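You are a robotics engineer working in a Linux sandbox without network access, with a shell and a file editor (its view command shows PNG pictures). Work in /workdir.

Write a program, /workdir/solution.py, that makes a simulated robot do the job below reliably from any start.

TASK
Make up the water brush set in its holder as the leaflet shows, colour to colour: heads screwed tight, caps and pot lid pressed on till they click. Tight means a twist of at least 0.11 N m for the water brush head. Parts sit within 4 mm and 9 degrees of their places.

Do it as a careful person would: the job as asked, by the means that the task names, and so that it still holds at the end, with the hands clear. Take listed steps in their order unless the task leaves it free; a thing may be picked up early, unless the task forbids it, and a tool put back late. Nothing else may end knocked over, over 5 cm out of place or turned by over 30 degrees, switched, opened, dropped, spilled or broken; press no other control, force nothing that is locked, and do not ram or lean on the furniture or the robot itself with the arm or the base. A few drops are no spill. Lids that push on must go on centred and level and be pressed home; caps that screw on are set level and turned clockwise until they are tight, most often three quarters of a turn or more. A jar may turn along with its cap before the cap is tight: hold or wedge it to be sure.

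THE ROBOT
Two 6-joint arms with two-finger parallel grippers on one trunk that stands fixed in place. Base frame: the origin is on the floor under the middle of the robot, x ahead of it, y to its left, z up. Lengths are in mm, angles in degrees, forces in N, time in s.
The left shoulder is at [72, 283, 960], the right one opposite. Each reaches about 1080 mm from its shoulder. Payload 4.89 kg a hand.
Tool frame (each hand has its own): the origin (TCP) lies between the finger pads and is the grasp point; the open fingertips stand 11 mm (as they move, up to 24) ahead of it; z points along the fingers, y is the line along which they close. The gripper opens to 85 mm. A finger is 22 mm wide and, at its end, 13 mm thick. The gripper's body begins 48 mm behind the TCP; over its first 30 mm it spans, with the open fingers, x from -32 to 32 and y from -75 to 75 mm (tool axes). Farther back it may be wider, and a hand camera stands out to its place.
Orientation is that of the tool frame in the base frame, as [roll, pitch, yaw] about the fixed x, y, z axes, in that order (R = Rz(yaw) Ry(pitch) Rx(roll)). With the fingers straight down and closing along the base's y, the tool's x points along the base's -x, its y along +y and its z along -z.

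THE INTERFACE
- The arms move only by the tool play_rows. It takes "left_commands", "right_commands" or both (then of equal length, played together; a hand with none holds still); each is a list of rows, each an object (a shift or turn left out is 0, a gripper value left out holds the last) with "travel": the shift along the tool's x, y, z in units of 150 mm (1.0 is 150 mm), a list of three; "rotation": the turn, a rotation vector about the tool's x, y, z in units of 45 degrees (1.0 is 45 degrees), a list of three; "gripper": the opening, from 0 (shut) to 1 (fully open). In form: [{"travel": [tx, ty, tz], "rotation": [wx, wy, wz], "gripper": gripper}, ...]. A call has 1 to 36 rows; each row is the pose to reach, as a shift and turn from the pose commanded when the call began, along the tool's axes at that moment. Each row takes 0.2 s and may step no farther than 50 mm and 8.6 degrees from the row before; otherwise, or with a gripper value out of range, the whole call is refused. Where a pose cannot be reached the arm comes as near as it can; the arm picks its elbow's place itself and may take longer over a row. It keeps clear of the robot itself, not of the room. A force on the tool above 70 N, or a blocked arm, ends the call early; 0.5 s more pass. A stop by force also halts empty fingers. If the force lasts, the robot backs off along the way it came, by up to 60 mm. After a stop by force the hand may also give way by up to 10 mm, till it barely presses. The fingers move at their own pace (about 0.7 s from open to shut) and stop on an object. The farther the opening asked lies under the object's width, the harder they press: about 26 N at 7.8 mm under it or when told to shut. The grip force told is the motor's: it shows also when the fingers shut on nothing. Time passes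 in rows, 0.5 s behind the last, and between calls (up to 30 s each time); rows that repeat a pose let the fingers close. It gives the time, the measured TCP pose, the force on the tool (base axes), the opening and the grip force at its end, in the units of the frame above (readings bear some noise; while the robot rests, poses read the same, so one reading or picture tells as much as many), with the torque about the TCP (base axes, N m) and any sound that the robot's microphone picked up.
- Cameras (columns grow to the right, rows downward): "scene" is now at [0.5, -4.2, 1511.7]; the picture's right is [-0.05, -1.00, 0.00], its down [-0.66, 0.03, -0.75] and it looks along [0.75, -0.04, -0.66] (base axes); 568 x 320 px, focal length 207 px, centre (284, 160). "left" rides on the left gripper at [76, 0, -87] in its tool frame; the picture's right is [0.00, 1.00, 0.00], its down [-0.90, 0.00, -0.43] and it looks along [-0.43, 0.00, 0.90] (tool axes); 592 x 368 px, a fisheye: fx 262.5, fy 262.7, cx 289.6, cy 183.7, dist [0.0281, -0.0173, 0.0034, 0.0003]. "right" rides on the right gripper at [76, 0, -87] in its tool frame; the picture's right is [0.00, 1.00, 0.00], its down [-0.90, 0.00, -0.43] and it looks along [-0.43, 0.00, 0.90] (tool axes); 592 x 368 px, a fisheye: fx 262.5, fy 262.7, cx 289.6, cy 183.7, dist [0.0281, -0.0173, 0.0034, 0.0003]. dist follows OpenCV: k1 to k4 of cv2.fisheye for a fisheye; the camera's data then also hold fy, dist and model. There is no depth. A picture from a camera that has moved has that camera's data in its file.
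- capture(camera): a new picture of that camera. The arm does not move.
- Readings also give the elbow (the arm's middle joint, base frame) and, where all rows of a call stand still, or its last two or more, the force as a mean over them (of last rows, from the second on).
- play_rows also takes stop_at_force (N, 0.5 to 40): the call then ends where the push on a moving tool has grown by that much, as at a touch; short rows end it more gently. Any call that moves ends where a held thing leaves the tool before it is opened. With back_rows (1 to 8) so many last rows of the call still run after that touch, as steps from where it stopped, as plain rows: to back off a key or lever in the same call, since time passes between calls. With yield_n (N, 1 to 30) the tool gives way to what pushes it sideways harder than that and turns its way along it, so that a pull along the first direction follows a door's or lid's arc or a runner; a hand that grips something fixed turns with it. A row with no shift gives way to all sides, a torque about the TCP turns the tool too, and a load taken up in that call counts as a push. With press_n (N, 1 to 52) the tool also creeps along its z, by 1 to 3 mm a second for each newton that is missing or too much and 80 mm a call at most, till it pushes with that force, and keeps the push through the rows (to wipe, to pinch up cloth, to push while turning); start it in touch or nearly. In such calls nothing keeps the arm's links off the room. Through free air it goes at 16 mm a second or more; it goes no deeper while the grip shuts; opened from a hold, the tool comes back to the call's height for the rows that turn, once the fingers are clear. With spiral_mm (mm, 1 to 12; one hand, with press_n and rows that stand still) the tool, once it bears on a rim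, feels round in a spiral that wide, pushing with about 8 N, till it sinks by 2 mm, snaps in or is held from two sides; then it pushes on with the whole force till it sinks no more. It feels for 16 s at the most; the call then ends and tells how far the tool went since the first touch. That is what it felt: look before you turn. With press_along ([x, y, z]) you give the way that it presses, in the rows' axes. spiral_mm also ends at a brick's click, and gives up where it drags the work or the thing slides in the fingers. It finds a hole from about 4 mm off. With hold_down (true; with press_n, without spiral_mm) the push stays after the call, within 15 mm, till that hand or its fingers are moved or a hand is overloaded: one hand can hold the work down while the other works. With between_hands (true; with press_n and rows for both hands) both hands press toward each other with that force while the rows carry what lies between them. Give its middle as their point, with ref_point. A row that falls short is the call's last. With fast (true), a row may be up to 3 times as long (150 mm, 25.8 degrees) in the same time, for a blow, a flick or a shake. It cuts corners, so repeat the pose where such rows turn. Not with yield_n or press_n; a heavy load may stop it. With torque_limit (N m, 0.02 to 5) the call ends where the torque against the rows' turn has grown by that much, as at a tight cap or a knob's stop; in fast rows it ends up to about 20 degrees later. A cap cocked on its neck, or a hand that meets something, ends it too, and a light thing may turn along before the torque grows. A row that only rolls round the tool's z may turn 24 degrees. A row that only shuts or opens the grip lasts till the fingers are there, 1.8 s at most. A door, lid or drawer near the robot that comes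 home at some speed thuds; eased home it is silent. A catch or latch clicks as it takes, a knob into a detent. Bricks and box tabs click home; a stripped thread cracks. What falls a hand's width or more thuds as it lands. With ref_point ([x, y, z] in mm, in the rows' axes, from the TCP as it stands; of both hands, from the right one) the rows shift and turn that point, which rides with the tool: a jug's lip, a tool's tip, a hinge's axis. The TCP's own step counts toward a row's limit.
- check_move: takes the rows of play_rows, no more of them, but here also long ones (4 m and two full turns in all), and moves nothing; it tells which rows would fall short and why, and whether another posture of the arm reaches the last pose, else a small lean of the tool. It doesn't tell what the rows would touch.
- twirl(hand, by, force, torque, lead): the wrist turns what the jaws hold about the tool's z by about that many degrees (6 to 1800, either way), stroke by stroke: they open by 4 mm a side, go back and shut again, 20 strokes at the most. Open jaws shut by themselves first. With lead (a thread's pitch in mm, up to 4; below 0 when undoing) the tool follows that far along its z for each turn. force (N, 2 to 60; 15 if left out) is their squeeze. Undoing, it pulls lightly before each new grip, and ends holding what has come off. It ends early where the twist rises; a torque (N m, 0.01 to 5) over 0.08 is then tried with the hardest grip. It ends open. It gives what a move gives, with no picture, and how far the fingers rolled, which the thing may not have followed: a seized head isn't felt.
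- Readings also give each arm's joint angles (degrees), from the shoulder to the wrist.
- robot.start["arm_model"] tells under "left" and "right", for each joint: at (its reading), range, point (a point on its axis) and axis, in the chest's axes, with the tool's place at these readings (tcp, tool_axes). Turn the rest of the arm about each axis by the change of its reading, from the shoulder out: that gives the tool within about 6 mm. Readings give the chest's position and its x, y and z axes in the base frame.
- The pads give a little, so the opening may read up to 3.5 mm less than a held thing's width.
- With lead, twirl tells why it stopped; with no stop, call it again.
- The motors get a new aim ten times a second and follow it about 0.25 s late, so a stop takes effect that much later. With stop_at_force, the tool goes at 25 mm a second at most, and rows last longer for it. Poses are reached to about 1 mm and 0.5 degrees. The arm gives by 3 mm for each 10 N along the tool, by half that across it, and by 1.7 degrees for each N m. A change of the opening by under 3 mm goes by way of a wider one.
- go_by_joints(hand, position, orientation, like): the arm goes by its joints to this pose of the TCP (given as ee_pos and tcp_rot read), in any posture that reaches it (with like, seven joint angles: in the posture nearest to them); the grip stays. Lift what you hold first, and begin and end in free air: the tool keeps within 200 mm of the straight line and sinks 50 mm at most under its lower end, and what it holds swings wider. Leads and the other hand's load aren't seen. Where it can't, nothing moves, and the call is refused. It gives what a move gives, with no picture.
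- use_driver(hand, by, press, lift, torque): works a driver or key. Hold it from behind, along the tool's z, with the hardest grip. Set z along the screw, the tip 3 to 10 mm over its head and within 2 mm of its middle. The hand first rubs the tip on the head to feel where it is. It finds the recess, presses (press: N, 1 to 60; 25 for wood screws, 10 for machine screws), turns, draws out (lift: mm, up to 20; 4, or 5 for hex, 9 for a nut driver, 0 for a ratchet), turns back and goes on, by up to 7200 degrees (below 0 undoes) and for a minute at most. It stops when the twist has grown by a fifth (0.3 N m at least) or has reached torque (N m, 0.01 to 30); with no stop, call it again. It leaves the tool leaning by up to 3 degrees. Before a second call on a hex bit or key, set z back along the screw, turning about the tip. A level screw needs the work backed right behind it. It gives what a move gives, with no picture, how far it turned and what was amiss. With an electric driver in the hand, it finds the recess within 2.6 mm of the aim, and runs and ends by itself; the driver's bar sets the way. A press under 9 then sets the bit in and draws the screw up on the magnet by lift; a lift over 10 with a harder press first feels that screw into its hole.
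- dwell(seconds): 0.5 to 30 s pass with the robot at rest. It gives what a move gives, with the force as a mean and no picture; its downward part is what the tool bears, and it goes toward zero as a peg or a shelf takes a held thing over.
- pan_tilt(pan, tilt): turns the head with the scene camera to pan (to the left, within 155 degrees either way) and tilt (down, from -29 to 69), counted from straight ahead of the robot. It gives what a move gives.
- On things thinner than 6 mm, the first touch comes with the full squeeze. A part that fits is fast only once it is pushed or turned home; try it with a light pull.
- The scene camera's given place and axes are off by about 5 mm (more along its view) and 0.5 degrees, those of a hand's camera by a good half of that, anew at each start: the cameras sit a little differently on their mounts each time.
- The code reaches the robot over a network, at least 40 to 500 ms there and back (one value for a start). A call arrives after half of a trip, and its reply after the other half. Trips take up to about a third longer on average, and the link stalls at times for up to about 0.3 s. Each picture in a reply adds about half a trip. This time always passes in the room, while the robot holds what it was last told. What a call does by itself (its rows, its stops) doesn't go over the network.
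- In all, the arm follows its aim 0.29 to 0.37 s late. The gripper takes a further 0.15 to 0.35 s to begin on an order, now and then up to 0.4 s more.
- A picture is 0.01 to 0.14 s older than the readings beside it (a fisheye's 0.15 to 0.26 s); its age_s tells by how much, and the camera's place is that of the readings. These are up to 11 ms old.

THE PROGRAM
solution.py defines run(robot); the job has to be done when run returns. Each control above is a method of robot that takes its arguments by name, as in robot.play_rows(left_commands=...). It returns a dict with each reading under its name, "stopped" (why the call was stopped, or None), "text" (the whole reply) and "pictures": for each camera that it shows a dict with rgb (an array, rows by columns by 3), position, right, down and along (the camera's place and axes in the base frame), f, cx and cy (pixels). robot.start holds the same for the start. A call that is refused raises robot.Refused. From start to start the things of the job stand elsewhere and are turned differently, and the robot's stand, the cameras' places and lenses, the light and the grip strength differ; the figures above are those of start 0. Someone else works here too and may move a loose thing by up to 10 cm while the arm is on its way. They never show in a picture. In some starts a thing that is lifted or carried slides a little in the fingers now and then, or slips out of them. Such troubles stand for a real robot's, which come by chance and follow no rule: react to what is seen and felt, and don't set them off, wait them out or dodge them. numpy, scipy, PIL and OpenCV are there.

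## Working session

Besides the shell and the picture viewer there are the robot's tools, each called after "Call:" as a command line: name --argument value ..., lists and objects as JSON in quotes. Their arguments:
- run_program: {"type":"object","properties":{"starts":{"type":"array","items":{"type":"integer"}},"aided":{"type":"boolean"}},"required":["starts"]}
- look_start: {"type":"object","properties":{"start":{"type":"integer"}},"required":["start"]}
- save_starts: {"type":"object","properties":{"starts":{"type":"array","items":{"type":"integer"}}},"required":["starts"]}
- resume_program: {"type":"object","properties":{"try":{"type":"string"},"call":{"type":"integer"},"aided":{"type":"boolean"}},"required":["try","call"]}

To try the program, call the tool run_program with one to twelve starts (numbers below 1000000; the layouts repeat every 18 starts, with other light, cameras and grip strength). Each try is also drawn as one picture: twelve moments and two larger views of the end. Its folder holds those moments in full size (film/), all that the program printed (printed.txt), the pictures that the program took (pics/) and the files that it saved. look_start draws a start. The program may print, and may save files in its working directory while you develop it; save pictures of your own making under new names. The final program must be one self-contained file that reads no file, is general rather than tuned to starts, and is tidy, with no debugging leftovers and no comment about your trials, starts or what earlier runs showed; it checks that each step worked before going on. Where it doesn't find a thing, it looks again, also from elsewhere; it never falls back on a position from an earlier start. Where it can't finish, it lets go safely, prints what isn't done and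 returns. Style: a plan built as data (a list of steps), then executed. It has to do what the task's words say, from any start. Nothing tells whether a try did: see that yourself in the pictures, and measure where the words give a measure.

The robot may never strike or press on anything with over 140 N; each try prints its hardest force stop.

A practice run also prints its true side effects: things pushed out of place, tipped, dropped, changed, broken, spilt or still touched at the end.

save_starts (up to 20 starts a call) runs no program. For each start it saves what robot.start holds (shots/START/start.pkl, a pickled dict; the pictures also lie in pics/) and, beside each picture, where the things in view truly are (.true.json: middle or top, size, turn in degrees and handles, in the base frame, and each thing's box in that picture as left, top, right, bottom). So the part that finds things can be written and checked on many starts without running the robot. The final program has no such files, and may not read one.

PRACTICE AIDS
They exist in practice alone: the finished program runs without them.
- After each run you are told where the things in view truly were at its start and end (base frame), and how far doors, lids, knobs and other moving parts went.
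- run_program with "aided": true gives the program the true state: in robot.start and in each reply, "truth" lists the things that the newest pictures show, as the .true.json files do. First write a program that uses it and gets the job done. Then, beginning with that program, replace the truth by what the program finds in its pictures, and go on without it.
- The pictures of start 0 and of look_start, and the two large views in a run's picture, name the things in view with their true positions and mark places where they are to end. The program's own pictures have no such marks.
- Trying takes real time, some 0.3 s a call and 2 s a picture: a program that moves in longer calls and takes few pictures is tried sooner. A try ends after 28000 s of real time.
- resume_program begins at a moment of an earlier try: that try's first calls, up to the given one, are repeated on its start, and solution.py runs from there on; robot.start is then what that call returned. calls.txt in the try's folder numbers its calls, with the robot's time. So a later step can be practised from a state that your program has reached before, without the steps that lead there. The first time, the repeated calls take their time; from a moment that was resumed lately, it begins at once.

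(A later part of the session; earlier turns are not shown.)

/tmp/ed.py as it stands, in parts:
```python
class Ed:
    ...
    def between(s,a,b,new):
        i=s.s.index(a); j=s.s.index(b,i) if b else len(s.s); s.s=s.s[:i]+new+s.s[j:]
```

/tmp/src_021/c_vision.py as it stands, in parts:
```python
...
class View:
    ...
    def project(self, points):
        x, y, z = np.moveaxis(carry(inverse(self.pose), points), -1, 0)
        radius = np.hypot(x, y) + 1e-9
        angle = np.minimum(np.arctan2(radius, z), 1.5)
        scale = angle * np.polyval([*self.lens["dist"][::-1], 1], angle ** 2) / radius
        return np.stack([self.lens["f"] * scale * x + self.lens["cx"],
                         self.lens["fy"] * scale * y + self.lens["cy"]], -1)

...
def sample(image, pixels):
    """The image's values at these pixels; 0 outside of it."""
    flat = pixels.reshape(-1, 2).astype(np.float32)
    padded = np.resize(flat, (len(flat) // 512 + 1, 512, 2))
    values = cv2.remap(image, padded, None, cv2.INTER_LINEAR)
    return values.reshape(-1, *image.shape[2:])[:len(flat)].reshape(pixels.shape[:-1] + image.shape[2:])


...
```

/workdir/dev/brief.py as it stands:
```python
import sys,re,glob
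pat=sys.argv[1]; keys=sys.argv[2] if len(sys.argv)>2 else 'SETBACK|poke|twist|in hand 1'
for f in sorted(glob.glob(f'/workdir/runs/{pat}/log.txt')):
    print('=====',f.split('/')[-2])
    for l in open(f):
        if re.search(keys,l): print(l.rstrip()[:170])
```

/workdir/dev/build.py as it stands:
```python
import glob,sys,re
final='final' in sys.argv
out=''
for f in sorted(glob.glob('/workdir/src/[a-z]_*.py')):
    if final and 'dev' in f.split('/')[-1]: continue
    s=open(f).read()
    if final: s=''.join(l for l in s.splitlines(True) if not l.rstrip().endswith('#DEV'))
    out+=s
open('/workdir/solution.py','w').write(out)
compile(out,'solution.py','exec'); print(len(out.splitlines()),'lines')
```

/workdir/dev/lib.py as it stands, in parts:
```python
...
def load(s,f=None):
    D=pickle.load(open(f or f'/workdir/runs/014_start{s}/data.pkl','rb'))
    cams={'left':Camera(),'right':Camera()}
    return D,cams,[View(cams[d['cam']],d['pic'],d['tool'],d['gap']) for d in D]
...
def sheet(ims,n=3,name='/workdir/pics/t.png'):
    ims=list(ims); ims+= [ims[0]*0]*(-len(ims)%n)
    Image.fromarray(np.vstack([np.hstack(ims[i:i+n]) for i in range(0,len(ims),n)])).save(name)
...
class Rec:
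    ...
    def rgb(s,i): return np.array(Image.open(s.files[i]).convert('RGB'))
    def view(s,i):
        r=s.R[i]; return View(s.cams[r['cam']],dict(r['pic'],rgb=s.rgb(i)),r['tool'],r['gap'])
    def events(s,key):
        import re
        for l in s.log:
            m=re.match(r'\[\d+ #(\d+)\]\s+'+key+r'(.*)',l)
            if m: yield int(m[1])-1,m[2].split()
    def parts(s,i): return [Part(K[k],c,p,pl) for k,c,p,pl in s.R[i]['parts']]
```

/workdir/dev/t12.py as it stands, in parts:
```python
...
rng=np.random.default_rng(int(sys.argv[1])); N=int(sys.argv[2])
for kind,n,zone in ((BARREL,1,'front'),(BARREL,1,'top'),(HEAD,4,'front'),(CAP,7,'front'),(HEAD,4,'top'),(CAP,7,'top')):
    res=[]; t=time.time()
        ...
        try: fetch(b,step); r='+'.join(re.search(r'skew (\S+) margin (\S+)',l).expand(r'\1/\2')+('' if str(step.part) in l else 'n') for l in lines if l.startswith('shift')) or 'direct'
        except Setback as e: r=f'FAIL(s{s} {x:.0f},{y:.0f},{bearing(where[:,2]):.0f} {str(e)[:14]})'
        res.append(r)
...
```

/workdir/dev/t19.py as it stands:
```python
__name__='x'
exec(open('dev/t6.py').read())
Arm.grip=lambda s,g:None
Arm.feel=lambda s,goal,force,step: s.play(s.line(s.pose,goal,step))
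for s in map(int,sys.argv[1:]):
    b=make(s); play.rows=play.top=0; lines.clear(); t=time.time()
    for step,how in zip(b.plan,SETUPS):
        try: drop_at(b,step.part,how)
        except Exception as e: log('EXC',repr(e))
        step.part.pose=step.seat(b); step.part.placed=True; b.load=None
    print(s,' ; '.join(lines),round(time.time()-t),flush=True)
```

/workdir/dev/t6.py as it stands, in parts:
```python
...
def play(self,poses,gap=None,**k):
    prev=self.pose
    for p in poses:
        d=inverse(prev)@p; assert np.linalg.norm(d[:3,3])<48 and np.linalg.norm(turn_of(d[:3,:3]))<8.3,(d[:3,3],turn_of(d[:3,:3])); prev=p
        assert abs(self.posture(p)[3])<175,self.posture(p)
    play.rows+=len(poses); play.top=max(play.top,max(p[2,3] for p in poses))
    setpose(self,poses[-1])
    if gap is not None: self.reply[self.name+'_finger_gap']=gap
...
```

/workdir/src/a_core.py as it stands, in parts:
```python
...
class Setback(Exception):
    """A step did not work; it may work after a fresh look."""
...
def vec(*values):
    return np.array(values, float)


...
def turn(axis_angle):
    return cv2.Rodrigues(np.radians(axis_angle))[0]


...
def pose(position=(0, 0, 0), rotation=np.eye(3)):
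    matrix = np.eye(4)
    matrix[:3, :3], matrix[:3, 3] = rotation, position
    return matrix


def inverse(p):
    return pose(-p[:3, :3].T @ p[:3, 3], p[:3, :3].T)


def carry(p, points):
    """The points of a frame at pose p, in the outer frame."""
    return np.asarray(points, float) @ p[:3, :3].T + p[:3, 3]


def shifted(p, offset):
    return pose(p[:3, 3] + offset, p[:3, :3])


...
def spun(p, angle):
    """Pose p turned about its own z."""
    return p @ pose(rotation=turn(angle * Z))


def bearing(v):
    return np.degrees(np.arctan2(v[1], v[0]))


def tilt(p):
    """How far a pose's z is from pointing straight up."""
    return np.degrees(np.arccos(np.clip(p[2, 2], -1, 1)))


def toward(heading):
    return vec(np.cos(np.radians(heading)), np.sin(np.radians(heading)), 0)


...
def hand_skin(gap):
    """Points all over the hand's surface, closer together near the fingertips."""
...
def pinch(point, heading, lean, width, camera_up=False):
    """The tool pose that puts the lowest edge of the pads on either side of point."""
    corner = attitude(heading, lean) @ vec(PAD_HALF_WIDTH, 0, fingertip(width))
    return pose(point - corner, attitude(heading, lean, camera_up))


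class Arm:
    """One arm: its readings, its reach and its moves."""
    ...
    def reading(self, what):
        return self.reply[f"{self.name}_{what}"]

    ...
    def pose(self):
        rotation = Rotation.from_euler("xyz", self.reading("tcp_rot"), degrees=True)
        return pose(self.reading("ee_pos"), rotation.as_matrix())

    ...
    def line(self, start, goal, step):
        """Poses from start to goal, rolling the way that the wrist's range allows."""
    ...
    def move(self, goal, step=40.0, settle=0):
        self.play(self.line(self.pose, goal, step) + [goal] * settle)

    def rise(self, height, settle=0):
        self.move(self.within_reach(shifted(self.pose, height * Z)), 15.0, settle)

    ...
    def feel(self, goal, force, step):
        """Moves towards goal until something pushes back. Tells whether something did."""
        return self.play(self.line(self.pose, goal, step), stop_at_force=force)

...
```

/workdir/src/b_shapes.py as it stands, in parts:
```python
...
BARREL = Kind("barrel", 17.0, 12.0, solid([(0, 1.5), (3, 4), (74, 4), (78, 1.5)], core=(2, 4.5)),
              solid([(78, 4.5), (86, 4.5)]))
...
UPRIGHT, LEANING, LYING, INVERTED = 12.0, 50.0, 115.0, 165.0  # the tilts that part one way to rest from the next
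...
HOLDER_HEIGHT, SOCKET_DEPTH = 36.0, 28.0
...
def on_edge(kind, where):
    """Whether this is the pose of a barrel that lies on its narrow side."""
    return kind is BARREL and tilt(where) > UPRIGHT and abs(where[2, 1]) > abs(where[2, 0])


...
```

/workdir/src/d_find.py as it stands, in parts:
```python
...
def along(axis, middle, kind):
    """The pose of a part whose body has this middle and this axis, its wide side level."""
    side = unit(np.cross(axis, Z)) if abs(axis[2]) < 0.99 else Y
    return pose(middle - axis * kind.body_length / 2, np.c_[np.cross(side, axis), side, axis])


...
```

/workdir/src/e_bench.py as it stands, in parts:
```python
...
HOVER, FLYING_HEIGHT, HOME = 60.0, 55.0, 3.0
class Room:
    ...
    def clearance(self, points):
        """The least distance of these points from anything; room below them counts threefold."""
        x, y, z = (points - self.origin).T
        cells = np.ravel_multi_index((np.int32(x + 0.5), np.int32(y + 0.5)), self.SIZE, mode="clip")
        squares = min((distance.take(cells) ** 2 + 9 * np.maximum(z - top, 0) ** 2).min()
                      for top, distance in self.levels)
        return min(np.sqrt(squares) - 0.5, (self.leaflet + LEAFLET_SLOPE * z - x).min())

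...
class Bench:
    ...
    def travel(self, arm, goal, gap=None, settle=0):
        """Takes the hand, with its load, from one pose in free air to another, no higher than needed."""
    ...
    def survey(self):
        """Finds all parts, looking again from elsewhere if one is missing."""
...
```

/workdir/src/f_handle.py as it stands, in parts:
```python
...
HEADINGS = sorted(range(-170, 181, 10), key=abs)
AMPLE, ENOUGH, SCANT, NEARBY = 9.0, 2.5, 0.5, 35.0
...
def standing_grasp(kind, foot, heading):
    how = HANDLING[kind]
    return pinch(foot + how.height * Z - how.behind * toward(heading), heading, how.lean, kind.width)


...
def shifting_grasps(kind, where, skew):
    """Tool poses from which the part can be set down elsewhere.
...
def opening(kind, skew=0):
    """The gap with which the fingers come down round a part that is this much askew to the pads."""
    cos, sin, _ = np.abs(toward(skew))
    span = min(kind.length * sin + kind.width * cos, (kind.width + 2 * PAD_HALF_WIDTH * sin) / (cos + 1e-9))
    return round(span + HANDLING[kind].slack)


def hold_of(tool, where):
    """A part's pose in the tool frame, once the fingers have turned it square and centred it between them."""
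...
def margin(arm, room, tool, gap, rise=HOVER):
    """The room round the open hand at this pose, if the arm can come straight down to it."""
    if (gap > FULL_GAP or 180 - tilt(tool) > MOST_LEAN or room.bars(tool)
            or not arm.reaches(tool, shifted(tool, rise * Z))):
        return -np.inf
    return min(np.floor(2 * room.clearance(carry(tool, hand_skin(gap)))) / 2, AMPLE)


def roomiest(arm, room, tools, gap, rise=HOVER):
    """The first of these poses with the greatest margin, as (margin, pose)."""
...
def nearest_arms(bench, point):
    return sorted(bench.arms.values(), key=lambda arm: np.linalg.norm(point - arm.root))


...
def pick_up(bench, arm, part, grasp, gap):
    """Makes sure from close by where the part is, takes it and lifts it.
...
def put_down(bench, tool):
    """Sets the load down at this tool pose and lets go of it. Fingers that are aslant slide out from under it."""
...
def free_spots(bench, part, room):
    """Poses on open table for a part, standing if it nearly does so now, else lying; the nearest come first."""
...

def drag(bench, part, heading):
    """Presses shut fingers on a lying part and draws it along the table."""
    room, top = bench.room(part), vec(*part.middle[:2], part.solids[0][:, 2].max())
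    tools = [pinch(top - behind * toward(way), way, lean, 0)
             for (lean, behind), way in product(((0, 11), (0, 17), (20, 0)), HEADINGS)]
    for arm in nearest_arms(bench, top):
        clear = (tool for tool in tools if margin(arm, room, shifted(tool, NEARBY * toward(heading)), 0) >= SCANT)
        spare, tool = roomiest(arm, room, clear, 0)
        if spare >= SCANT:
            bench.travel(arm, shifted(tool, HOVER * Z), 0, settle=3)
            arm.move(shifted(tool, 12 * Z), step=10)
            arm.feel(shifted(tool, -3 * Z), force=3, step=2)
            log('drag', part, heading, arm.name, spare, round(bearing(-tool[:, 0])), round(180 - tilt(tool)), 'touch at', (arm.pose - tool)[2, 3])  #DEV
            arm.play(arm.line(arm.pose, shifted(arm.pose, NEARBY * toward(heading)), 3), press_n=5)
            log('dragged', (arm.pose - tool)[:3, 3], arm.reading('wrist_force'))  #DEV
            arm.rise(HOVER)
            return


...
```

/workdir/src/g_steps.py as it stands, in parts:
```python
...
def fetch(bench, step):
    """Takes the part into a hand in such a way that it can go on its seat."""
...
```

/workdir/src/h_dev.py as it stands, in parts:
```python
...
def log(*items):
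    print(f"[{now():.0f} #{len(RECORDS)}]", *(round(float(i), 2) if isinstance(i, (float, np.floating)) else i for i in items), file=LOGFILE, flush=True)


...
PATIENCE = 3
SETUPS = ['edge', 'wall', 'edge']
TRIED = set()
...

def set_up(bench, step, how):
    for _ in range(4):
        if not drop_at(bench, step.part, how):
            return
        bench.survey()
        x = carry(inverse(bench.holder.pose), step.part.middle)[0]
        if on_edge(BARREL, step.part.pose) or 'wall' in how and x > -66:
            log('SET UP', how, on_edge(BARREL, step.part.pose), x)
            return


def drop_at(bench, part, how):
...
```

```bash
cd /workdir && python - <<'E'
exec(open('/tmp/ed.py').read())
with Ed('src/f_handle.py') as r:
    r.between("def drag(bench",None,'''def plan_drag(bench, part):
    """The shortest straight way along the table to where the fingers get round a lying part.

    Gives the arm, the pose in which its shut fingers bear on the part, and the shift."""
    kind, room, skin = part.kind, bench.room(part), carry(part.pose, part.kind.skin)
    top, least = vec(*part.middle[:2], skin[:, 2].max()), min(room.clearance(skin), ENOUGH) - SCANT
    tools = [pinch(top - behind * toward(heading), heading, lean, 0)
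             for (lean, behind), heading in product(((0, 11), (0, 17), (20, 0)), HEADINGS)]
    ways, (low, high) = [toward(heading) for heading in range(0, 360, 5)], bench.table_area
    for length in range(5, 250, 5):
        ways = [way for way in ways if room.clearance(skin + length * way) >= least]
        for way, arm in product(ways if length % 20 == 0 else (), nearest_arms(bench, top)):
            where = shifted(part.pose, length * way)
            middle = carry(inverse(bench.holder.pose), top + length * way)
            if ((low < middle) & (middle < high))[:2].all() and roomiest(
                    arm, room, shifting_grasps(kind, where, 0)[:8], opening(kind))[0] >= 2 * ENOUGH:
                for tool in tools:
                    if all(margin(arm, room, shifted(tool, far * way), 0) > SCANT for far in range(0, length + 1, 10)):
                        return arm, tool, length * way
    return None


def drag_clear(bench, part):
    """Presses on a part that lies too near to something to be gripped, and draws it into the open."""
    lying = LEANING < tilt(part.pose) < LYING and part.middle[2] < bench.table + part.kind.width / 2 + HOME
    drag = lying and plan_drag(bench, part)
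    if drag:
        arm, tool, shift = drag
        bench.travel(arm, shifted(tool, HOVER * Z), 0, settle=3)
        arm.move(shifted(tool, 12 * Z), step=10)
        arm.feel(shifted(tool, -3 * Z), force=3, step=2)
        log('drag', part, shift, arm.name, round(bearing(-tool[:, 0])), round(180 - tilt(tool)), 'touch at', (arm.pose - tool)[2, 3])  #DEV
        arm.play(arm.line(arm.pose, shifted(arm.pose, shift), 5), press_n=5)
        log('dragged', (arm.pose - tool)[:3, 3], arm.reading('wrist_force'))  #DEV
        arm.rise(HOVER)
''')
with Ed('src/h_dev.py') as r:
    r("['edge', 'wall', 'edge']","['edge', 'wall', 'edge']")
    r('''def set_up(bench, step, how):
''','''def lay_on_edge(bench, step):
    part = step.part
    fetch(bench, step)
    arm, hold, room = bench.load.arm, bench.load.hold, bench.room(part)
    low, high = bench.table_area
    spots = [carry(bench.holder.pose, (x, y, -HOLDER_HEIGHT)) for x, y in product(*(np.arange(a + 10, b - 10, 15) for a, b in zip(low[:2], high[:2])))]
    spots = [p for p in spots if room.clearance(carry(pose(p), BARREL.skin)) > 22]
    spots.sort(key=lambda p: np.linalg.norm(p - arm.pose[:3, 3]))
    part.pose = along(X, spots[0], BARREL)
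    lying = list(free_spots(bench, part, room))
    part.pose = None
    for spot, h, d in product(spots, range(-90, 91, 30), (90, -90)):
        tools = [t for t in (spun(pose(spot), h + s) @ inverse(hold) for s in (0, 180)) if margin(arm, room, t, 27, 80) > 4]
        grasp = standing_grasp(BARREL, spot, h + d)
        if tools and margin(arm, room, grasp, 27, 80) > 4:
            hold2 = hold_of(grasp, pose(spot))
            for where in lying:
                tool = min((shifted(spun(where, s), 2.5 * Z) @ inverse(hold2) for s in (0, 180)), key=lambda p: p[2, 2])
                if margin(arm, room, tool, 27) > 5 and carry(tool, hand_skin(17))[:, 2].min() > bench.table:
                    log('SETUP edge', part, spot, h, d)
                    put_down(bench, tools[0])
                    part.pose = pose(spot, turn(h * Z))
                    pick_up(bench, arm, part, grasp, 27)
                    put_down(bench, tool)
                    return
    raise Setback('NO SETUP edge')


def set_up(bench, step, how):
    if how == 'edge':
        lay_on_edge(bench, step)
        bench.survey()
        log('SET UP', how, on_edge(BARREL, step.part.pose))
        return
''')
with Ed('dev/t19.py') as r:
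    r("drop_at(b,step.part,how)","lay_on_edge(b,step) if how=='edge' else drop_at(b,step.part,how)")
with Ed('dev/t12.py') as r:
    r("exec(open('dev/t6.py').read())","""exec(open('dev/t6.py').read())
Arm.feel=lambda s,goal,force,step: s.play(s.line(s.pose,goal,step))""")
    r("r=f'FAIL(s{s}","r=[l[:60] for l in lines if l.startswith('drag ')] or f'FAIL(s{s}")
    r("for kind,n,zone in (","for kind,n,zone in [(BARREL,1,'front')] if len(sys.argv)>3 else (")
E
(timeout 560 python dev/t19.py 1 3 5 8 12 & timeout 560 python dev/t12.py 3 20 1; wait)
```

```text
1 fetch green barrel -inf None None ; shift green barrel left skew 0 margin 9.0 9.0 from [806.62  45.45 745.98] to [807.32  40.99 745.98] 15 ; fetch green barrel 9.0 left 15 ; SETUP edge green barrel [777.32  41.04 739.99] -90 90 ; SETUP wall blue barrel right 0 up 42 ; fetch red barrel -inf None None ; shift red barrel left skew 0 margin 9.0 9.0 from [918.88 151.39 745.98] to [912.5  130.78 745.98] -75 ; fetch red barrel 9.0 left -75 ; SETUP edge red barrel [897.52 145.81 739.99] -90 90 38
3 fetch green barrel -36.0 left -161 ; shift green barrel left skew 0 margin 9.0 9.0 from [685.75  42.25 745.69] to [682.51  41.93 745.7 ] 0 ; fetch green barrel 9.0 left 0 ; SETUP edge green barrel [652.51  41.9  739.7 ] -90 90 ; SETUP wall blue barrel left 0 up 42 ; fetch red barrel -inf None None ; shift red barrel left skew 0 margin 9.0 9.0 from [766.04 161.97 745.7 ] to [772.39 147.04 745.7 ] -90 ; fetch red barrel 9.0 left -90 ; SETUP edge red barrel [772.37 162.04 739.7 ] -90 90 38
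5 fetch green barrel -inf None None ; shift green barrel right skew 0 margin 9.0 5.0 from [746.74 -11.87 746.19] to [764.65  40.48 746.19] 60 ; fetch green barrel 5.5 left 60 ; SETUP edge green barrel [749.68  10.46 740.19] -90 90 ; SETUP wall blue barrel right 0 up 42 ; fetch red barrel -inf None None ; shift red barrel left skew 0 margin 9.0 9.0 from [804.44 111.84 746.19] to [809.59  85.54 746.19] -75 ; fetch red barrel 9.0 left -75 ; SETUP edge red barrel [794.57 100.52 740.19] -90 90 34
8 fetch green barrel -inf None None ; shift green barrel left skew 0 margin 9.0 9.0 from [756.25  95.39 745.83] to [ 783.75 -113.34  745.83] 120 ; fetch green barrel 9.0 right 120 ; SETUP edge green barrel [ 798.77 -143.33  739.84] -90 90 ; SETUP wall blue barrel left 0 up 42 ; fetch red barrel -inf None None ; shift red barrel left skew 0 margin 9.0 9.0 from [816.16 186.73 745.83] to [813.58 186.68 745.83] -105 ; fetch red barrel 9.0 left -105 ; SETUP edge red barrel [828.57 201.68 739.84] -90 90 39
12 fetch green barrel -inf None None ; shift green barrel left skew 0 margin 9.0 9.0 from [733.23  87.57 746.05] to [746.38  99.01 746.06] 15 ; fetch green barrel 9.0 left 15 ; SETUP edge green barrel [716.38  99.02 740.06] -90 90 ; SETUP wall blue barrel left 0 up 42 ; fetch red barrel -46.0 left 156 ; shift red barrel left skew 0 margin 9.0 9.0 from [699.69 212.45 746.06] to [731.39 144.01 746.06] 45 ; fetch red barrel 9.0 left 45 ; SETUP edge red barrel [716.38 114.02 740.06] -90 90 32
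barrel front ['direct', 'FAIL(s15 -63,-42,-82 there was no w)', '-20/5.0', ['drag blue barrel [ -31.06 -115.91    0.  ] right 0 0 touch a'], '0/9.0', ['drag blue barrel [  -0. -140.    0.] right 0 0 touch at -3.0'], '0/7.5', 'direct', '40/6.5', '-40/7.5', '0/6.5n+40/5.0', '0/6.5', 'direct', '20/5.5', '0/9.0n+-40/0.5', '0/9.0', 'FAIL(s1 -61,-21,69 there was no w)', '0/9.0', '0/9.0n+0/8.5', '0/4.5n+0/9.0'] 221
```

```bash
cd /workdir && python dev/build.py
```

```text
1828 lines
```

Call:
run_program --starts '[1,3,8]' --aided true

```text
start 1: the program ran to its end; ended at 1489 s after 454 calls; force stops 0; side effects: none; picture: runs/027_start1/film.png
truly, at the start (base frame, mm): water brush barrel middle [853.0, 96.0, 746.0], turned -81.0 degrees; water brush barrel middle [810.0, 46.0, 746.0], turned -85.0 degrees; water brush barrel middle [922.0, 151.0, 746.0], turned -100.0 degrees; water pot middle [795.0, -223.0, 761.0], turned -89.0 degrees; water brush head middle [742.0, -234.0, 763.0], turned 127.0 degrees; water brush cap middle [735.0, -44.0, 760.0], turned -152.0 degrees; water brush head middle [874.0, 8.0, 763.0], turned -23.0 degrees; water brush cap middle [835.0, -153.0, 760.0], turned -105.0 degrees; water brush head middle [729.0, -111.0, 762.0], turned -110.0 degrees; water brush cap middle [749.0, -163.0, 760.0], turned -9.0 degrees; water pot lid middle [899.0, -229.0, 746.0], turned 4.0 degrees; thin brush middle [862.0, 233.0, 755.0], turned -90.0 degrees; thick brush middle [862.0, 260.0, 757.0], turned -90.0 degrees; thick brush middle [862.0, 289.0, 757.0], turned -90.0 degrees; notched board middle [847.0, 305.0, 748.0], turned -90.0 degrees; thin brush middle [862.0, 320.0, 755.0], turned -90.0 degrees
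truly, at the end (base frame, mm): water brush barrel middle [941.0, 25.0, 791.0], turned -90.0 degrees; water brush barrel middle [941.0, -21.0, 791.0], turned 89.0 degrees; water brush barrel middle [941.0, -65.0, 791.0], turned 90.0 degrees; water pot middle [795.0, -223.0, 761.0], turned -89.0 degrees; water brush head middle [742.0, -234.0, 763.0], turned 127.0 degrees; water brush cap middle [735.0, -44.0, 760.0], turned -152.0 degrees; water brush head middle [867.0, 40.0, 763.0], turned -57.0 degrees; water brush cap middle [835.0, -153.0, 760.0], turned -105.0 degrees; water brush head middle [729.0, -111.0, 762.0], turned -110.0 degrees; water brush cap middle [749.0, -163.0, 760.0], turned -9.0 degrees; water pot lid middle [899.0, -229.0, 746.0], turned 4.0 degrees; brass knob middle [772.0, 485.0, 750.0], turned -90.0 degrees; thick brush middle [862.0, 376.0, 757.0], turned -90.0 degrees; thin brush middle [862.0, 349.0, 755.0], turned -90.0 degrees; thin brush middle [862.0, 320.0, 755.0], turned -90.0 degrees; notched board middle [847.0, 305.0, 748.0], turned -90.0 degrees
Setback: there was no way to take the blue barrel.
Setback: the blue barrel came down on something.
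Not done: green head, blue head, red head, green cap, blue cap, red cap, white pot, yellow lid.

start 3: the program ran to its end; ended at 1504 s after 483 calls; force stops 0; side effects: none; picture: runs/027_start3/film.png
truly, at the start (base frame, mm): water brush barrel middle [741.0, 101.0, 746.0], turned -92.0 degrees; water brush barrel middle [689.0, 44.0, 746.0], turned -71.0 degrees; water brush barrel middle [770.0, 160.0, 746.0], turned -114.0 degrees; water pot middle [650.0, -193.0, 761.0], turned 25.0 degrees; water brush head middle [833.0, -219.0, 763.0], turned 135.0 degrees; water brush cap middle [735.0, -196.0, 760.0], turned -99.0 degrees; water brush head middle [782.0, -121.0, 763.0], turned -91.0 degrees; water brush cap middle [884.0, -229.0, 760.0], turned -178.0 degrees; water brush head middle [693.0, 140.0, 762.0], turned 167.0 degrees; water brush cap middle [766.0, 59.0, 760.0], turned -143.0 degrees; water pot lid middle [754.0, -227.0, 746.0], turned -75.0 degrees; thick brush middle [762.0, 260.0, 757.0], turned -90.0 degrees; thin brush middle [762.0, 233.0, 755.0], turned -90.0 degrees; thick brush middle [762.0, 289.0, 757.0], turned -90.0 degrees; thin brush middle [762.0, 320.0, 755.0], turned -90.0 degrees; notched board middle [747.0, 305.0, 748.0], turned -90.0 degrees
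truly, at the end (base frame, mm): water brush barrel middle [840.0, 25.0, 791.0], turned -90.0 degrees; water brush barrel middle [841.0, -19.0, 791.0], turned 90.0 degrees; water brush barrel middle [841.0, -64.0, 791.0], turned -90.0 degrees; water pot middle [650.0, -193.0, 761.0], turned 25.0 degrees; water brush head middle [833.0, -219.0, 763.0], turned 135.0 degrees; water brush cap middle [735.0, -196.0, 760.0], turned -99.0 degrees; water brush head middle [771.0, -137.0, 763.0], turned -130.0 degrees; water brush cap middle [884.0, -229.0, 760.0], turned -178.0 degrees; water brush head middle [693.0, 140.0, 762.0], turned 167.0 degrees; water brush cap middle [742.0, 104.0, 760.0], turned 119.0 degrees; water pot lid middle [754.0, -227.0, 746.0], turned -75.0 degrees; brass knob middle [672.0, 485.0, 750.0], turned -90.0 degrees; thick brush middle [762.0, 376.0, 757.0], turned -90.0 degrees; thin brush middle [762.0, 349.0, 755.0], turned -90.0 degrees; thin brush middle [762.0, 320.0, 755.0], turned -90.0 degrees; notched board middle [747.0, 305.0, 748.0], turned -90.0 degrees
Setback: there was no way to take the blue barrel.
Not done: green head, blue head, red head, green cap, blue cap, red cap, white pot, yellow lid.

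start 8: the program ran to its end; ended at 1323 s after 386 calls; force stops 0; side effects: pen barrel green on the floor; picture: runs/027_start8/film.png
truly, at the start (base frame, mm): water brush barrel middle [772.0, 142.0, 746.0], turned -94.0 degrees; water brush barrel middle [760.0, 95.0, 746.0], turned -98.0 degrees; water brush barrel middle [820.0, 187.0, 746.0], turned -87.0 degrees; water pot middle [732.0, -176.0, 761.0], turned 100.0 degrees; water brush head middle [720.0, -108.0, 763.0], turned 72.0 degrees; water brush cap middle [879.0, -209.0, 760.0], turned 82.0 degrees; water brush head middle [742.0, 211.0, 763.0], turned -99.0 degrees; water brush cap middle [849.0, 130.0, 760.0], turned -155.0 degrees; water brush head middle [691.0, 52.0, 762.0], turned -5.0 degrees; water brush cap middle [729.0, -15.0, 768.0], turned -66.0 degrees; water pot lid middle [825.0, -233.0, 746.0], turned 147.0 degrees; thin brush middle [812.0, 370.0, 755.0], turned -90.0 degrees; thick brush middle [812.0, 339.0, 757.0], turned -90.0 degrees; thin brush middle [812.0, 399.0, 755.0], turned -90.0 degrees; thick brush middle [812.0, 426.0, 757.0], turned -90.0 degrees; thick brush middle [812.0, 310.0, 757.0], turned -90.0 degrees
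truly, at the end (base frame, mm): water brush barrel middle [772.0, 142.0, 746.0], turned -94.0 degrees; water brush barrel middle [768.0, -392.0, 8.0], turned 48.0 degrees; water brush barrel middle [820.0, 187.0, 746.0], turned -87.0 degrees; water pot middle [732.0, -176.0, 761.0], turned 100.0 degrees; water brush head middle [720.0, -108.0, 763.0], turned 72.0 degrees; water brush cap middle [879.0, -209.0, 760.0], turned 82.0 degrees; water brush head middle [742.0, 211.0, 763.0], turned -99.0 degrees; water brush cap middle [849.0, 130.0, 760.0], turned -155.0 degrees; water brush head middle [691.0, 52.0, 762.0], turned -5.0 degrees; water brush cap middle [729.0, -15.0, 768.0], turned -66.0 degrees; water pot lid middle [825.0, -233.0, 746.0], turned 147.0 degrees; brass knob middle [722.0, 535.0, 750.0], turned -90.0 degrees; thick brush middle [812.0, 426.0, 757.0], turned -90.0 degrees; thin brush middle [812.0, 399.0, 755.0], turned -90.0 degrees; thin brush middle [812.0, 370.0, 755.0], turned -90.0 degrees; notched board middle [797.0, 355.0, 748.0], turned -90.0 degrees
Setback: 'NoneType' object is not subscriptable.
Setback: the green barrel is nowhere to be seen.
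Setback: the green barrel is nowhere to be seen.
Not done: green barrel, blue barrel, red barrel, green head, blue head, red head, green cap, blue cap, red cap, white pot, yellow lid.
```

```bash
cd /workdir; python dev/brief.py '027_*' 'SETBACK|SETUP|SET UP|drag|shift|put down|DONE|blocked|gripped' | cut -c1-160; grep -A12 EXCEPTION runs/027_start8/log.txt | cut -c1-160 | head -20
```

```text
===== 027_start1
[68 #12] shift green barrel left skew 0 margin 9.0 9.0 from [806.6  45.4 746.1] to [807.2  40.7 746.1] 15
[111 #13] gripped green barrel left 17.3 37.7
[126 #13] put down green barrel height 0.79
[140 #14] gripped green barrel left 16.9 37.6
[142 #14] SETUP edge green barrel [777.2  40.7 740.1] -90 90
[163 #14] put down green barrel height 0.15
[180 #15] gripped green barrel left 12.0 38.3
[194 #15] put down green barrel height -0.64
[266 #26] SET UP edge True
[266 #26] shift green barrel left skew 0 margin 9.0 9.0 from [776.2  41.3 748.6] to [762.2  40.8 746.1] -120
[309 #27] gripped green barrel left 12.1 38.1
[321 #27] put down green barrel height 2.26
[428 #39] gripped green barrel left 16.9 38.1
[453 #41] DONE green barrel
[521 #52] SETUP wall blue barrel right 0 up 42
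[554 #53] gripped blue barrel right 16.7 37.5
[630 #64] SET UP wall False -53.67
[630 #64] shift green head left skew 0 margin 2.0 9.0 from [874.1   7.9 747.6] to [867.2  40.6 747.6] -180
[664 #65] gripped green head left 15.6 37.5
[674 #65] put down green head height -0.03
[703 #65] drag blue barrel [ -24.3 -137.9    0. ] right 0 0 touch at 0.0
[709 #65] dragged [ -24.7 -138.2   -0.2] [-0.5, 0.4, 6.0]
[712 #65] SETBACK there was no way to take the blue barrel
[773 #76] shift blue barrel right skew 0 margin 6.5 9.0 from [ 867.3 -170.1  746.1] to [822.2  40.7 746.1] -45
[819 #77] gripped blue barrel right 16.8 37.8
[833 #77] put down blue barrel height 4.29
[837 #77] SETBACK the blue barrel came down on something
[898 #88] shift blue barrel left skew 0 margin 9.0 9.0 from [819.6  43.1 746.1] to [822.2  40.7 746.1] -45
[928 #89] gripped blue barrel left 16.6 37.1
[942 #89] put down blue barrel height -0.29
[956 #90] gripped blue barrel left 16.9 37.2
[982 #91] DONE blue barrel
[1049 #102] shift red barrel left skew 0 margin 9.0 9.0 from [918.8 151.2 746.1] to [912.3 130.6 746.1] -75
[1080 #103] gripped red barrel left 17.0 38.5
[1092 #103] put down red barrel height -0.19
[1106 #104] gripped red barrel left 16.8 37.6
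[1109 #104] SETUP edge red barrel [897.3 145.6 740.1] -90 90
[1128 #104] put down red barrel height 0.3
[1145 #105] gripped red barrel left 12.3 38.0
[1159 #105] put down red barrel height -1.64
[1230 #116] SET UP edge True
[1230 #116] shift red barrel left skew 0 margin 9.0 9.0 from [897.3 130.7 748.6] to [897.3 130.6 746.1] -90
[1265 #117] gripped red barrel left 12.0 37.9
[1276 #117] put down red barrel height 2.16
[1382 #129] gripped red barrel left 16.7 37.5
[1406 #131] DONE red barrel
===== 027_start3
[64 #12] shift green barrel left skew 0 margin 9.0 9.0 from [685.6  42.3 745.9] to [682.5  42.1 745.9] 0
[107 #13] gripped green barrel left 17.5 31.0
[121 #13] put down green barrel height 0.02
[138 #14] gripped green barrel left 16.9 30.3
[140 #14] SETUP edge green barrel [652.5  42.1 739.9] -90 90
[161 #14] put down green barrel height 0.73
[177 #15] gripped green barrel left 11.8 30.8
[191 #15] put down green barrel height -1.23
[258 #26] SET UP edge True
[258 #26] shift green barrel left skew 0 margin 9.0 9.0 from [651.7  43.4 748.4] to [652.5  42.1 745.9] -45
[301 #27] gripped green barrel left 12.0 30.7
[312 #27] put down green barrel height 2.47
[382 #38] shift green barrel left skew 0 margin 9.0 9.0 from [657.   44.7 748.4] to [652.5  42.1 745.9] -45
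[423 #39] gripped green barrel left 11.8 29.9
[433 #39] put down green barrel height 2.47
[534 #51] gripped green barrel left 16.8 30.9
[559 #53] DONE green barrel
[622 #64] SETUP wall blue barrel left 0 up 42
[652 #65] gripped blue barrel left 16.9 30.3
[728 #76] SET UP wall False -49.9
[728 #76] shift green head right skew 0 margin 8.5 9.0 from [ 782.5 -120.6  747.4] to [ 772.5 -137.9  747.4] -180
[776 #77] gripped green head right 15.0 30.4
[786 #77] put down green head height 0.18
[816 #77] drag blue barrel [-33.8  72.5   0. ] right 0 0 touch at 0.01
[821 #77] dragged [-33.7  72.    0. ] [1.3, -1.3, 4.8]
[823 #77] SETBACK there was no way to take the blue barrel
[880 #88] shift red cap left skew 0 margin 9.0 9.0 from [764.7  67.9 760.4] to [742.5 102.1 760.4] -180
[912 #89] gripped red cap left 15.3 30.3
[924 #89] put down red cap height -0.08
[927 #89] shift blue barrel left skew 0 margin 3.5 9.0 from [763.6  13.7 745.9] to [742.5  27.1 745.9] -30
[944 #90] gripped blue barrel left 16.7 30.9
[955 #90] put down blue barrel height 0.05
[979 #91] gripped blue barrel right 16.9 31.1
[1004 #92] DONE blue barrel
[1064 #103] shift red barrel left skew 0 margin 9.0 9.0 from [766.2 162.1 745.9] to [772.5 147.1 745.9] -90
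[1094 #104] gripped red barrel left 16.7 30.6
[1107 #104] put down red barrel height -1.01
[1123 #105] gripped red barrel left 16.8 30.8
[1125 #105] SETUP edge red barrel [772.5 162.1 739.9] -90 90
[1144 #105] put down red barrel height 0.73
[1163 #106] gripped red barrel left 12.1 30.8
[1176 #106] put down red barrel height -0.83
[1243 #117] SET UP edge True
[1243 #117] shift red barrel left skew 0 margin 9.0 9.0 from [772.8 149.3 748.4] to [757.5  57.1 745.9] 75
[1279 #118] gripped red barrel left 12.4 31.4
[1294 #118] put down red barrel height 2.77
[1393 #130] gripped red barrel left 16.7 31.2
[1419 #132] DONE red barrel
===== 027_start8
[63 #12] shift green barrel left skew 0 margin 9.0 9.0 from [756.4  95.4 746. ] to [ 783.5 -113.1  746. ] 120
[104 #13] gripped green barrel left 17.2 24.2
[115 #13] put down green barrel height 0.13
[136 #14] gripped green barrel right 17.2 23.5
[138 #14] SETUP edge green barrel [ 798.5 -143.2  740. ] -90 90
[159 #14] put down green barrel height -0.27
[175 #15] gripped green barrel right 11.9 24.1
[188 #15] put down green barrel height -0.9
[252 #26] SET UP edge True
[252 #26] shift green barrel right skew 0 margin 9.0 9.0 from [ 797.1 -142.   748.5] to [ 768.4 -233.1  746. ] 90
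[297 #27] gripped green barrel right 11.9 24.2
[312 #27] put down green barrel height 2.5
[552 #60] SETBACK 'NoneType' object is not subscriptable EXCEPTION Traceback (most recent call last):
[812 #93] SETBACK the green barrel is nowhere to be seen
[1046 #126] SETBACK the green barrel is nowhere to be seen
[552 #60] SETBACK 'NoneType' object is not subscriptable EXCEPTION Traceback (most recent call last):
  File "solution.py", line 1580, in attempt
    action(*arguments)
    ~~~~~~^^^^^^^^^^^^
  File "solution.py", line 1368, in fetch
    spare, arm, grasp = plan_fetch(bench, step)
                        ~~~~~~~~~~^^^^^^^^^^^^^
  File "solution.py", line 1242, in plan_fetch
    for arm in nearest_arms(bench, part.middle):
                                   ^^^^^^^^^^^
  File "solution.py", line 355, in middle
    return carry(self.pose, self.kind.body_length / 2 * Z)
  File "solution.py", line 55, in carry
```

```bash
cd /workdir && grep -n "" runs/027_start8/calls.txt | awk -F'[ :]+' '1' | sed -n '95,125p' | cut -c1-220; python - <<'E'
exec(open('dev/lib.py').read())
r=Rec('027_start8')
for i in range(26,33):
    print(i,r.R[i]['time'],r.R[i]['gap'],[(t['centre'],t['tilt']) for t in r.R[i]['truth'] if 'barrel' in t['name']])
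sheet([r.rgb(i)[::-1,::-1] for i in (26,27,28,29)],2)
E
```

```text
95:95 311.9 s play_rows
96:96 313.2 s play_rows
97:97 315.4 s play_rows
98:98 317.4 s play_rows
99:99 323.0 s play_rows
100:100 323.1 s capture
101:101 327.7 s play_rows
102:102 327.8 s capture
103:103 334.7 s play_rows
104:104 334.8 s capture
105:105 339.2 s play_rows
106:106 339.3 s capture
107:107 344.1 s play_rows
108:108 344.2 s capture
109:109 348.5 s play_rows
110:110 352.0 s play_rows
111:111 352.1 s capture
112:112 356.8 s play_rows
113:113 356.9 s capture
114:114 363.7 s play_rows
115:115 363.9 s capture
116:116 368.3 s play_rows
117:117 368.4 s capture
118:118 373.3 s play_rows
119:119 373.4 s capture
120:120 376.6 s play_rows
121:121 376.7 s capture
122:122 410.7 s play_rows
123:123 414.6 s play_rows
124:124 414.7 s capture
125:125 419.4 s play_rows
26 291.3 26.9 [([772.0, 142.0, 746.0], 90), ([797.0, -138.0, 748.0], 90), ([820.0, 187.0, 746.0], 90)]
27 323.0 84.8 [([772.0, 142.0, 746.0], 90), ([768.0, -392.0, 8.0], 90), ([820.0, 187.0, 746.0], 90)]
28 327.7 84.8 [([772.0, 142.0, 746.0], 90), ([768.0, -392.0, 8.0], 90), ([820.0, 187.0, 746.0], 90)]
29 334.7 84.8 [([772.0, 142.0, 746.0], 90), ([768.0, -392.0, 8.0], 90), ([820.0, 187.0, 746.0], 90)]
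30 339.2 84.8 [([772.0, 142.0, 746.0], 90), ([768.0, -392.0, 8.0], 90), ([820.0, 187.0, 746.0], 90)]
31 344.1 84.8 [([772.0, 142.0, 746.0], 90), ([768.0, -392.0, 8.0], 90), ([820.0, 187.0, 746.0], 90)]
32 352.0 85.2 [([772.0, 142.0, 746.0], 90), ([768.0, -392.0, 8.0], 90), ([820.0, 187.0, 746.0], 90)]
```

View /workdir/pics/t.png

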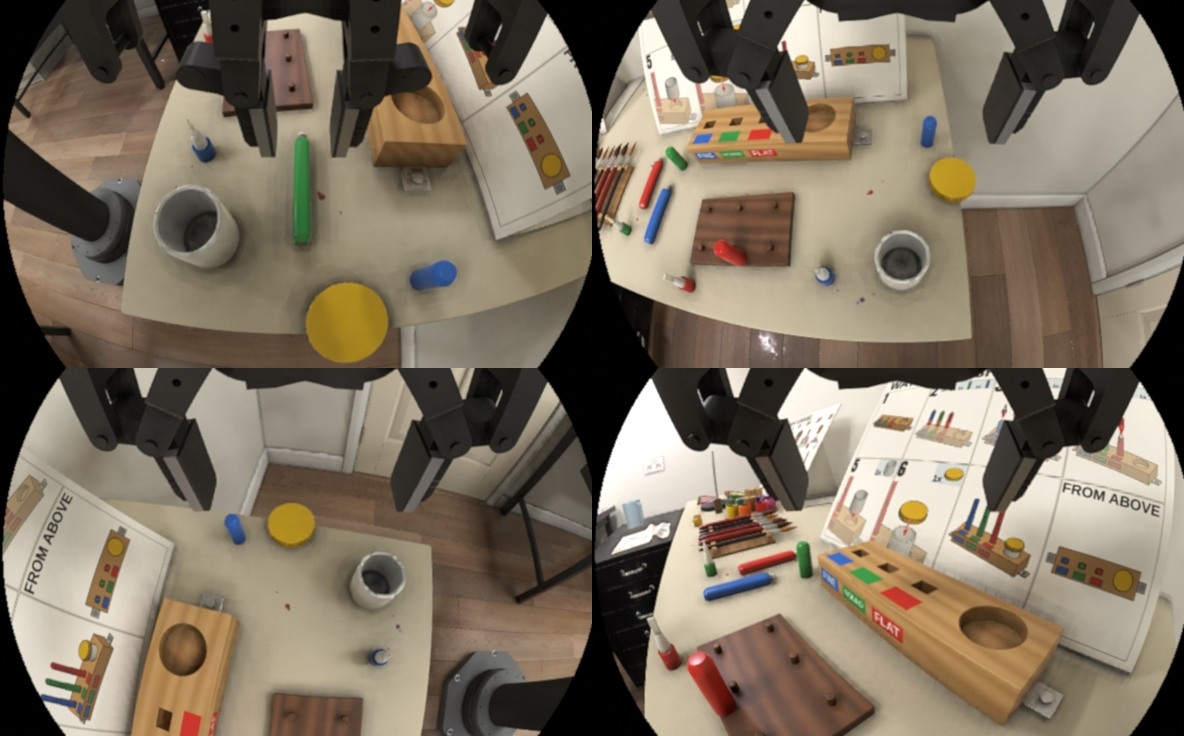

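```bash
cd /workdir && cat > dev/t20.py <<'E'
exec(open('dev/lib.py').read())
ims=[]
for run in sys.argv[1:]:
    r=Rec(run); last=min(i for i,_ in r.events('found'))
    V=[r.view(i) for i in range(last-10,last+1)]
    xs=np.arange(80,-320,-2.); ys=np.arange(420,-380,-2.)
    P=carry(r.holder.pose,np.stack(np.meshgrid(xs,ys,[-36.],indexing='ij'),-1)[:,:,0])
    st=[]
    for v in V:
        px=v.project(P); c=sample(v.rgb,px); c[sample(v.clear,px)<.5]=np.nan; st.append(c)
    im=np.nan_to_num(np.nanmedian(st,0)).astype(np.uint8).copy()
    M=carry(inverse(r.holder.pose),[p.middle for p in r.parts(last+1) if p.pose is not None])
    lo,hi=M.min(0),M.max(0)
    f=lambda x,y:(int((420-y)/2),int((80-x)/2))
    cv2.rectangle(im,f(30,hi[1]),f(lo[0],lo[1]),(255,0,255),1)
    cv2.putText(im,run[4:],(2,12),0,.4,(255,0,0))
    print(run,r.holder.pose[:3,3].round(),lo.round(),hi.round())
    ims.append(im)
sheet(ims,3)
E
python dev/t20.py 021_start47 021_start49 021_start50 021_start51 021_start52 021_start53 021_start54 021_start55 021_start56 021_start57 021_start58 021_start66 027_start8 026_start5 025_start9 2>/dev/null
```

```text
021_start47 [841.  30. 776.] [-190. -253.  -30.] [-30. 249. -15.]
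021_start49 [891. -20. 776.] [-204. -232.  -30.] [-19. 242. -15.]
021_start50 [891. -70. 776.] [-176. -200.  -30.] [-12. 198. -15.]
021_start51 [891. 130. 776.] [-201. -222.  -30.] [  6. 208. -15.]
021_start52 [841.  80. 776.] [-215. -226.  -30.] [-55. 166. -15.]
021_start53 [891. -20. 776.] [-198. -241.  -30.] [ 41. 247. -15.]
021_start54 [891. -20. 776.] [-187. -225.  -30.] [-45. 209. -15.]
021_start55 [941. -20. 776.] [-211. -214.  -30.] [-22. 171. -15.]
021_start56 [891. -20. 776.] [-189. -230.  -30.] [-30. 202. -15.]
021_start57 [841. -20. 776.] [-191. -208.  -30.] [ 43. 182. -15.]
021_start58 [891. -20. 776.] [-187. -237.  -30.] [-42. 205. -15.]
021_start66 [841.  30. 776.] [-172. -231.  -31.] [ -6. 183.  -8.]
027_start8 [891.  30. 776.] [-199. -263.  -30.] [-12. 181.  -8.]
026_start5 [840. -70. 776.] [-198. -232.  -30.] [  0. 182. -15.]
025_start9 [891. -20. 776.] [-197. -254.  -30.] [-32. 187. -15.]
```

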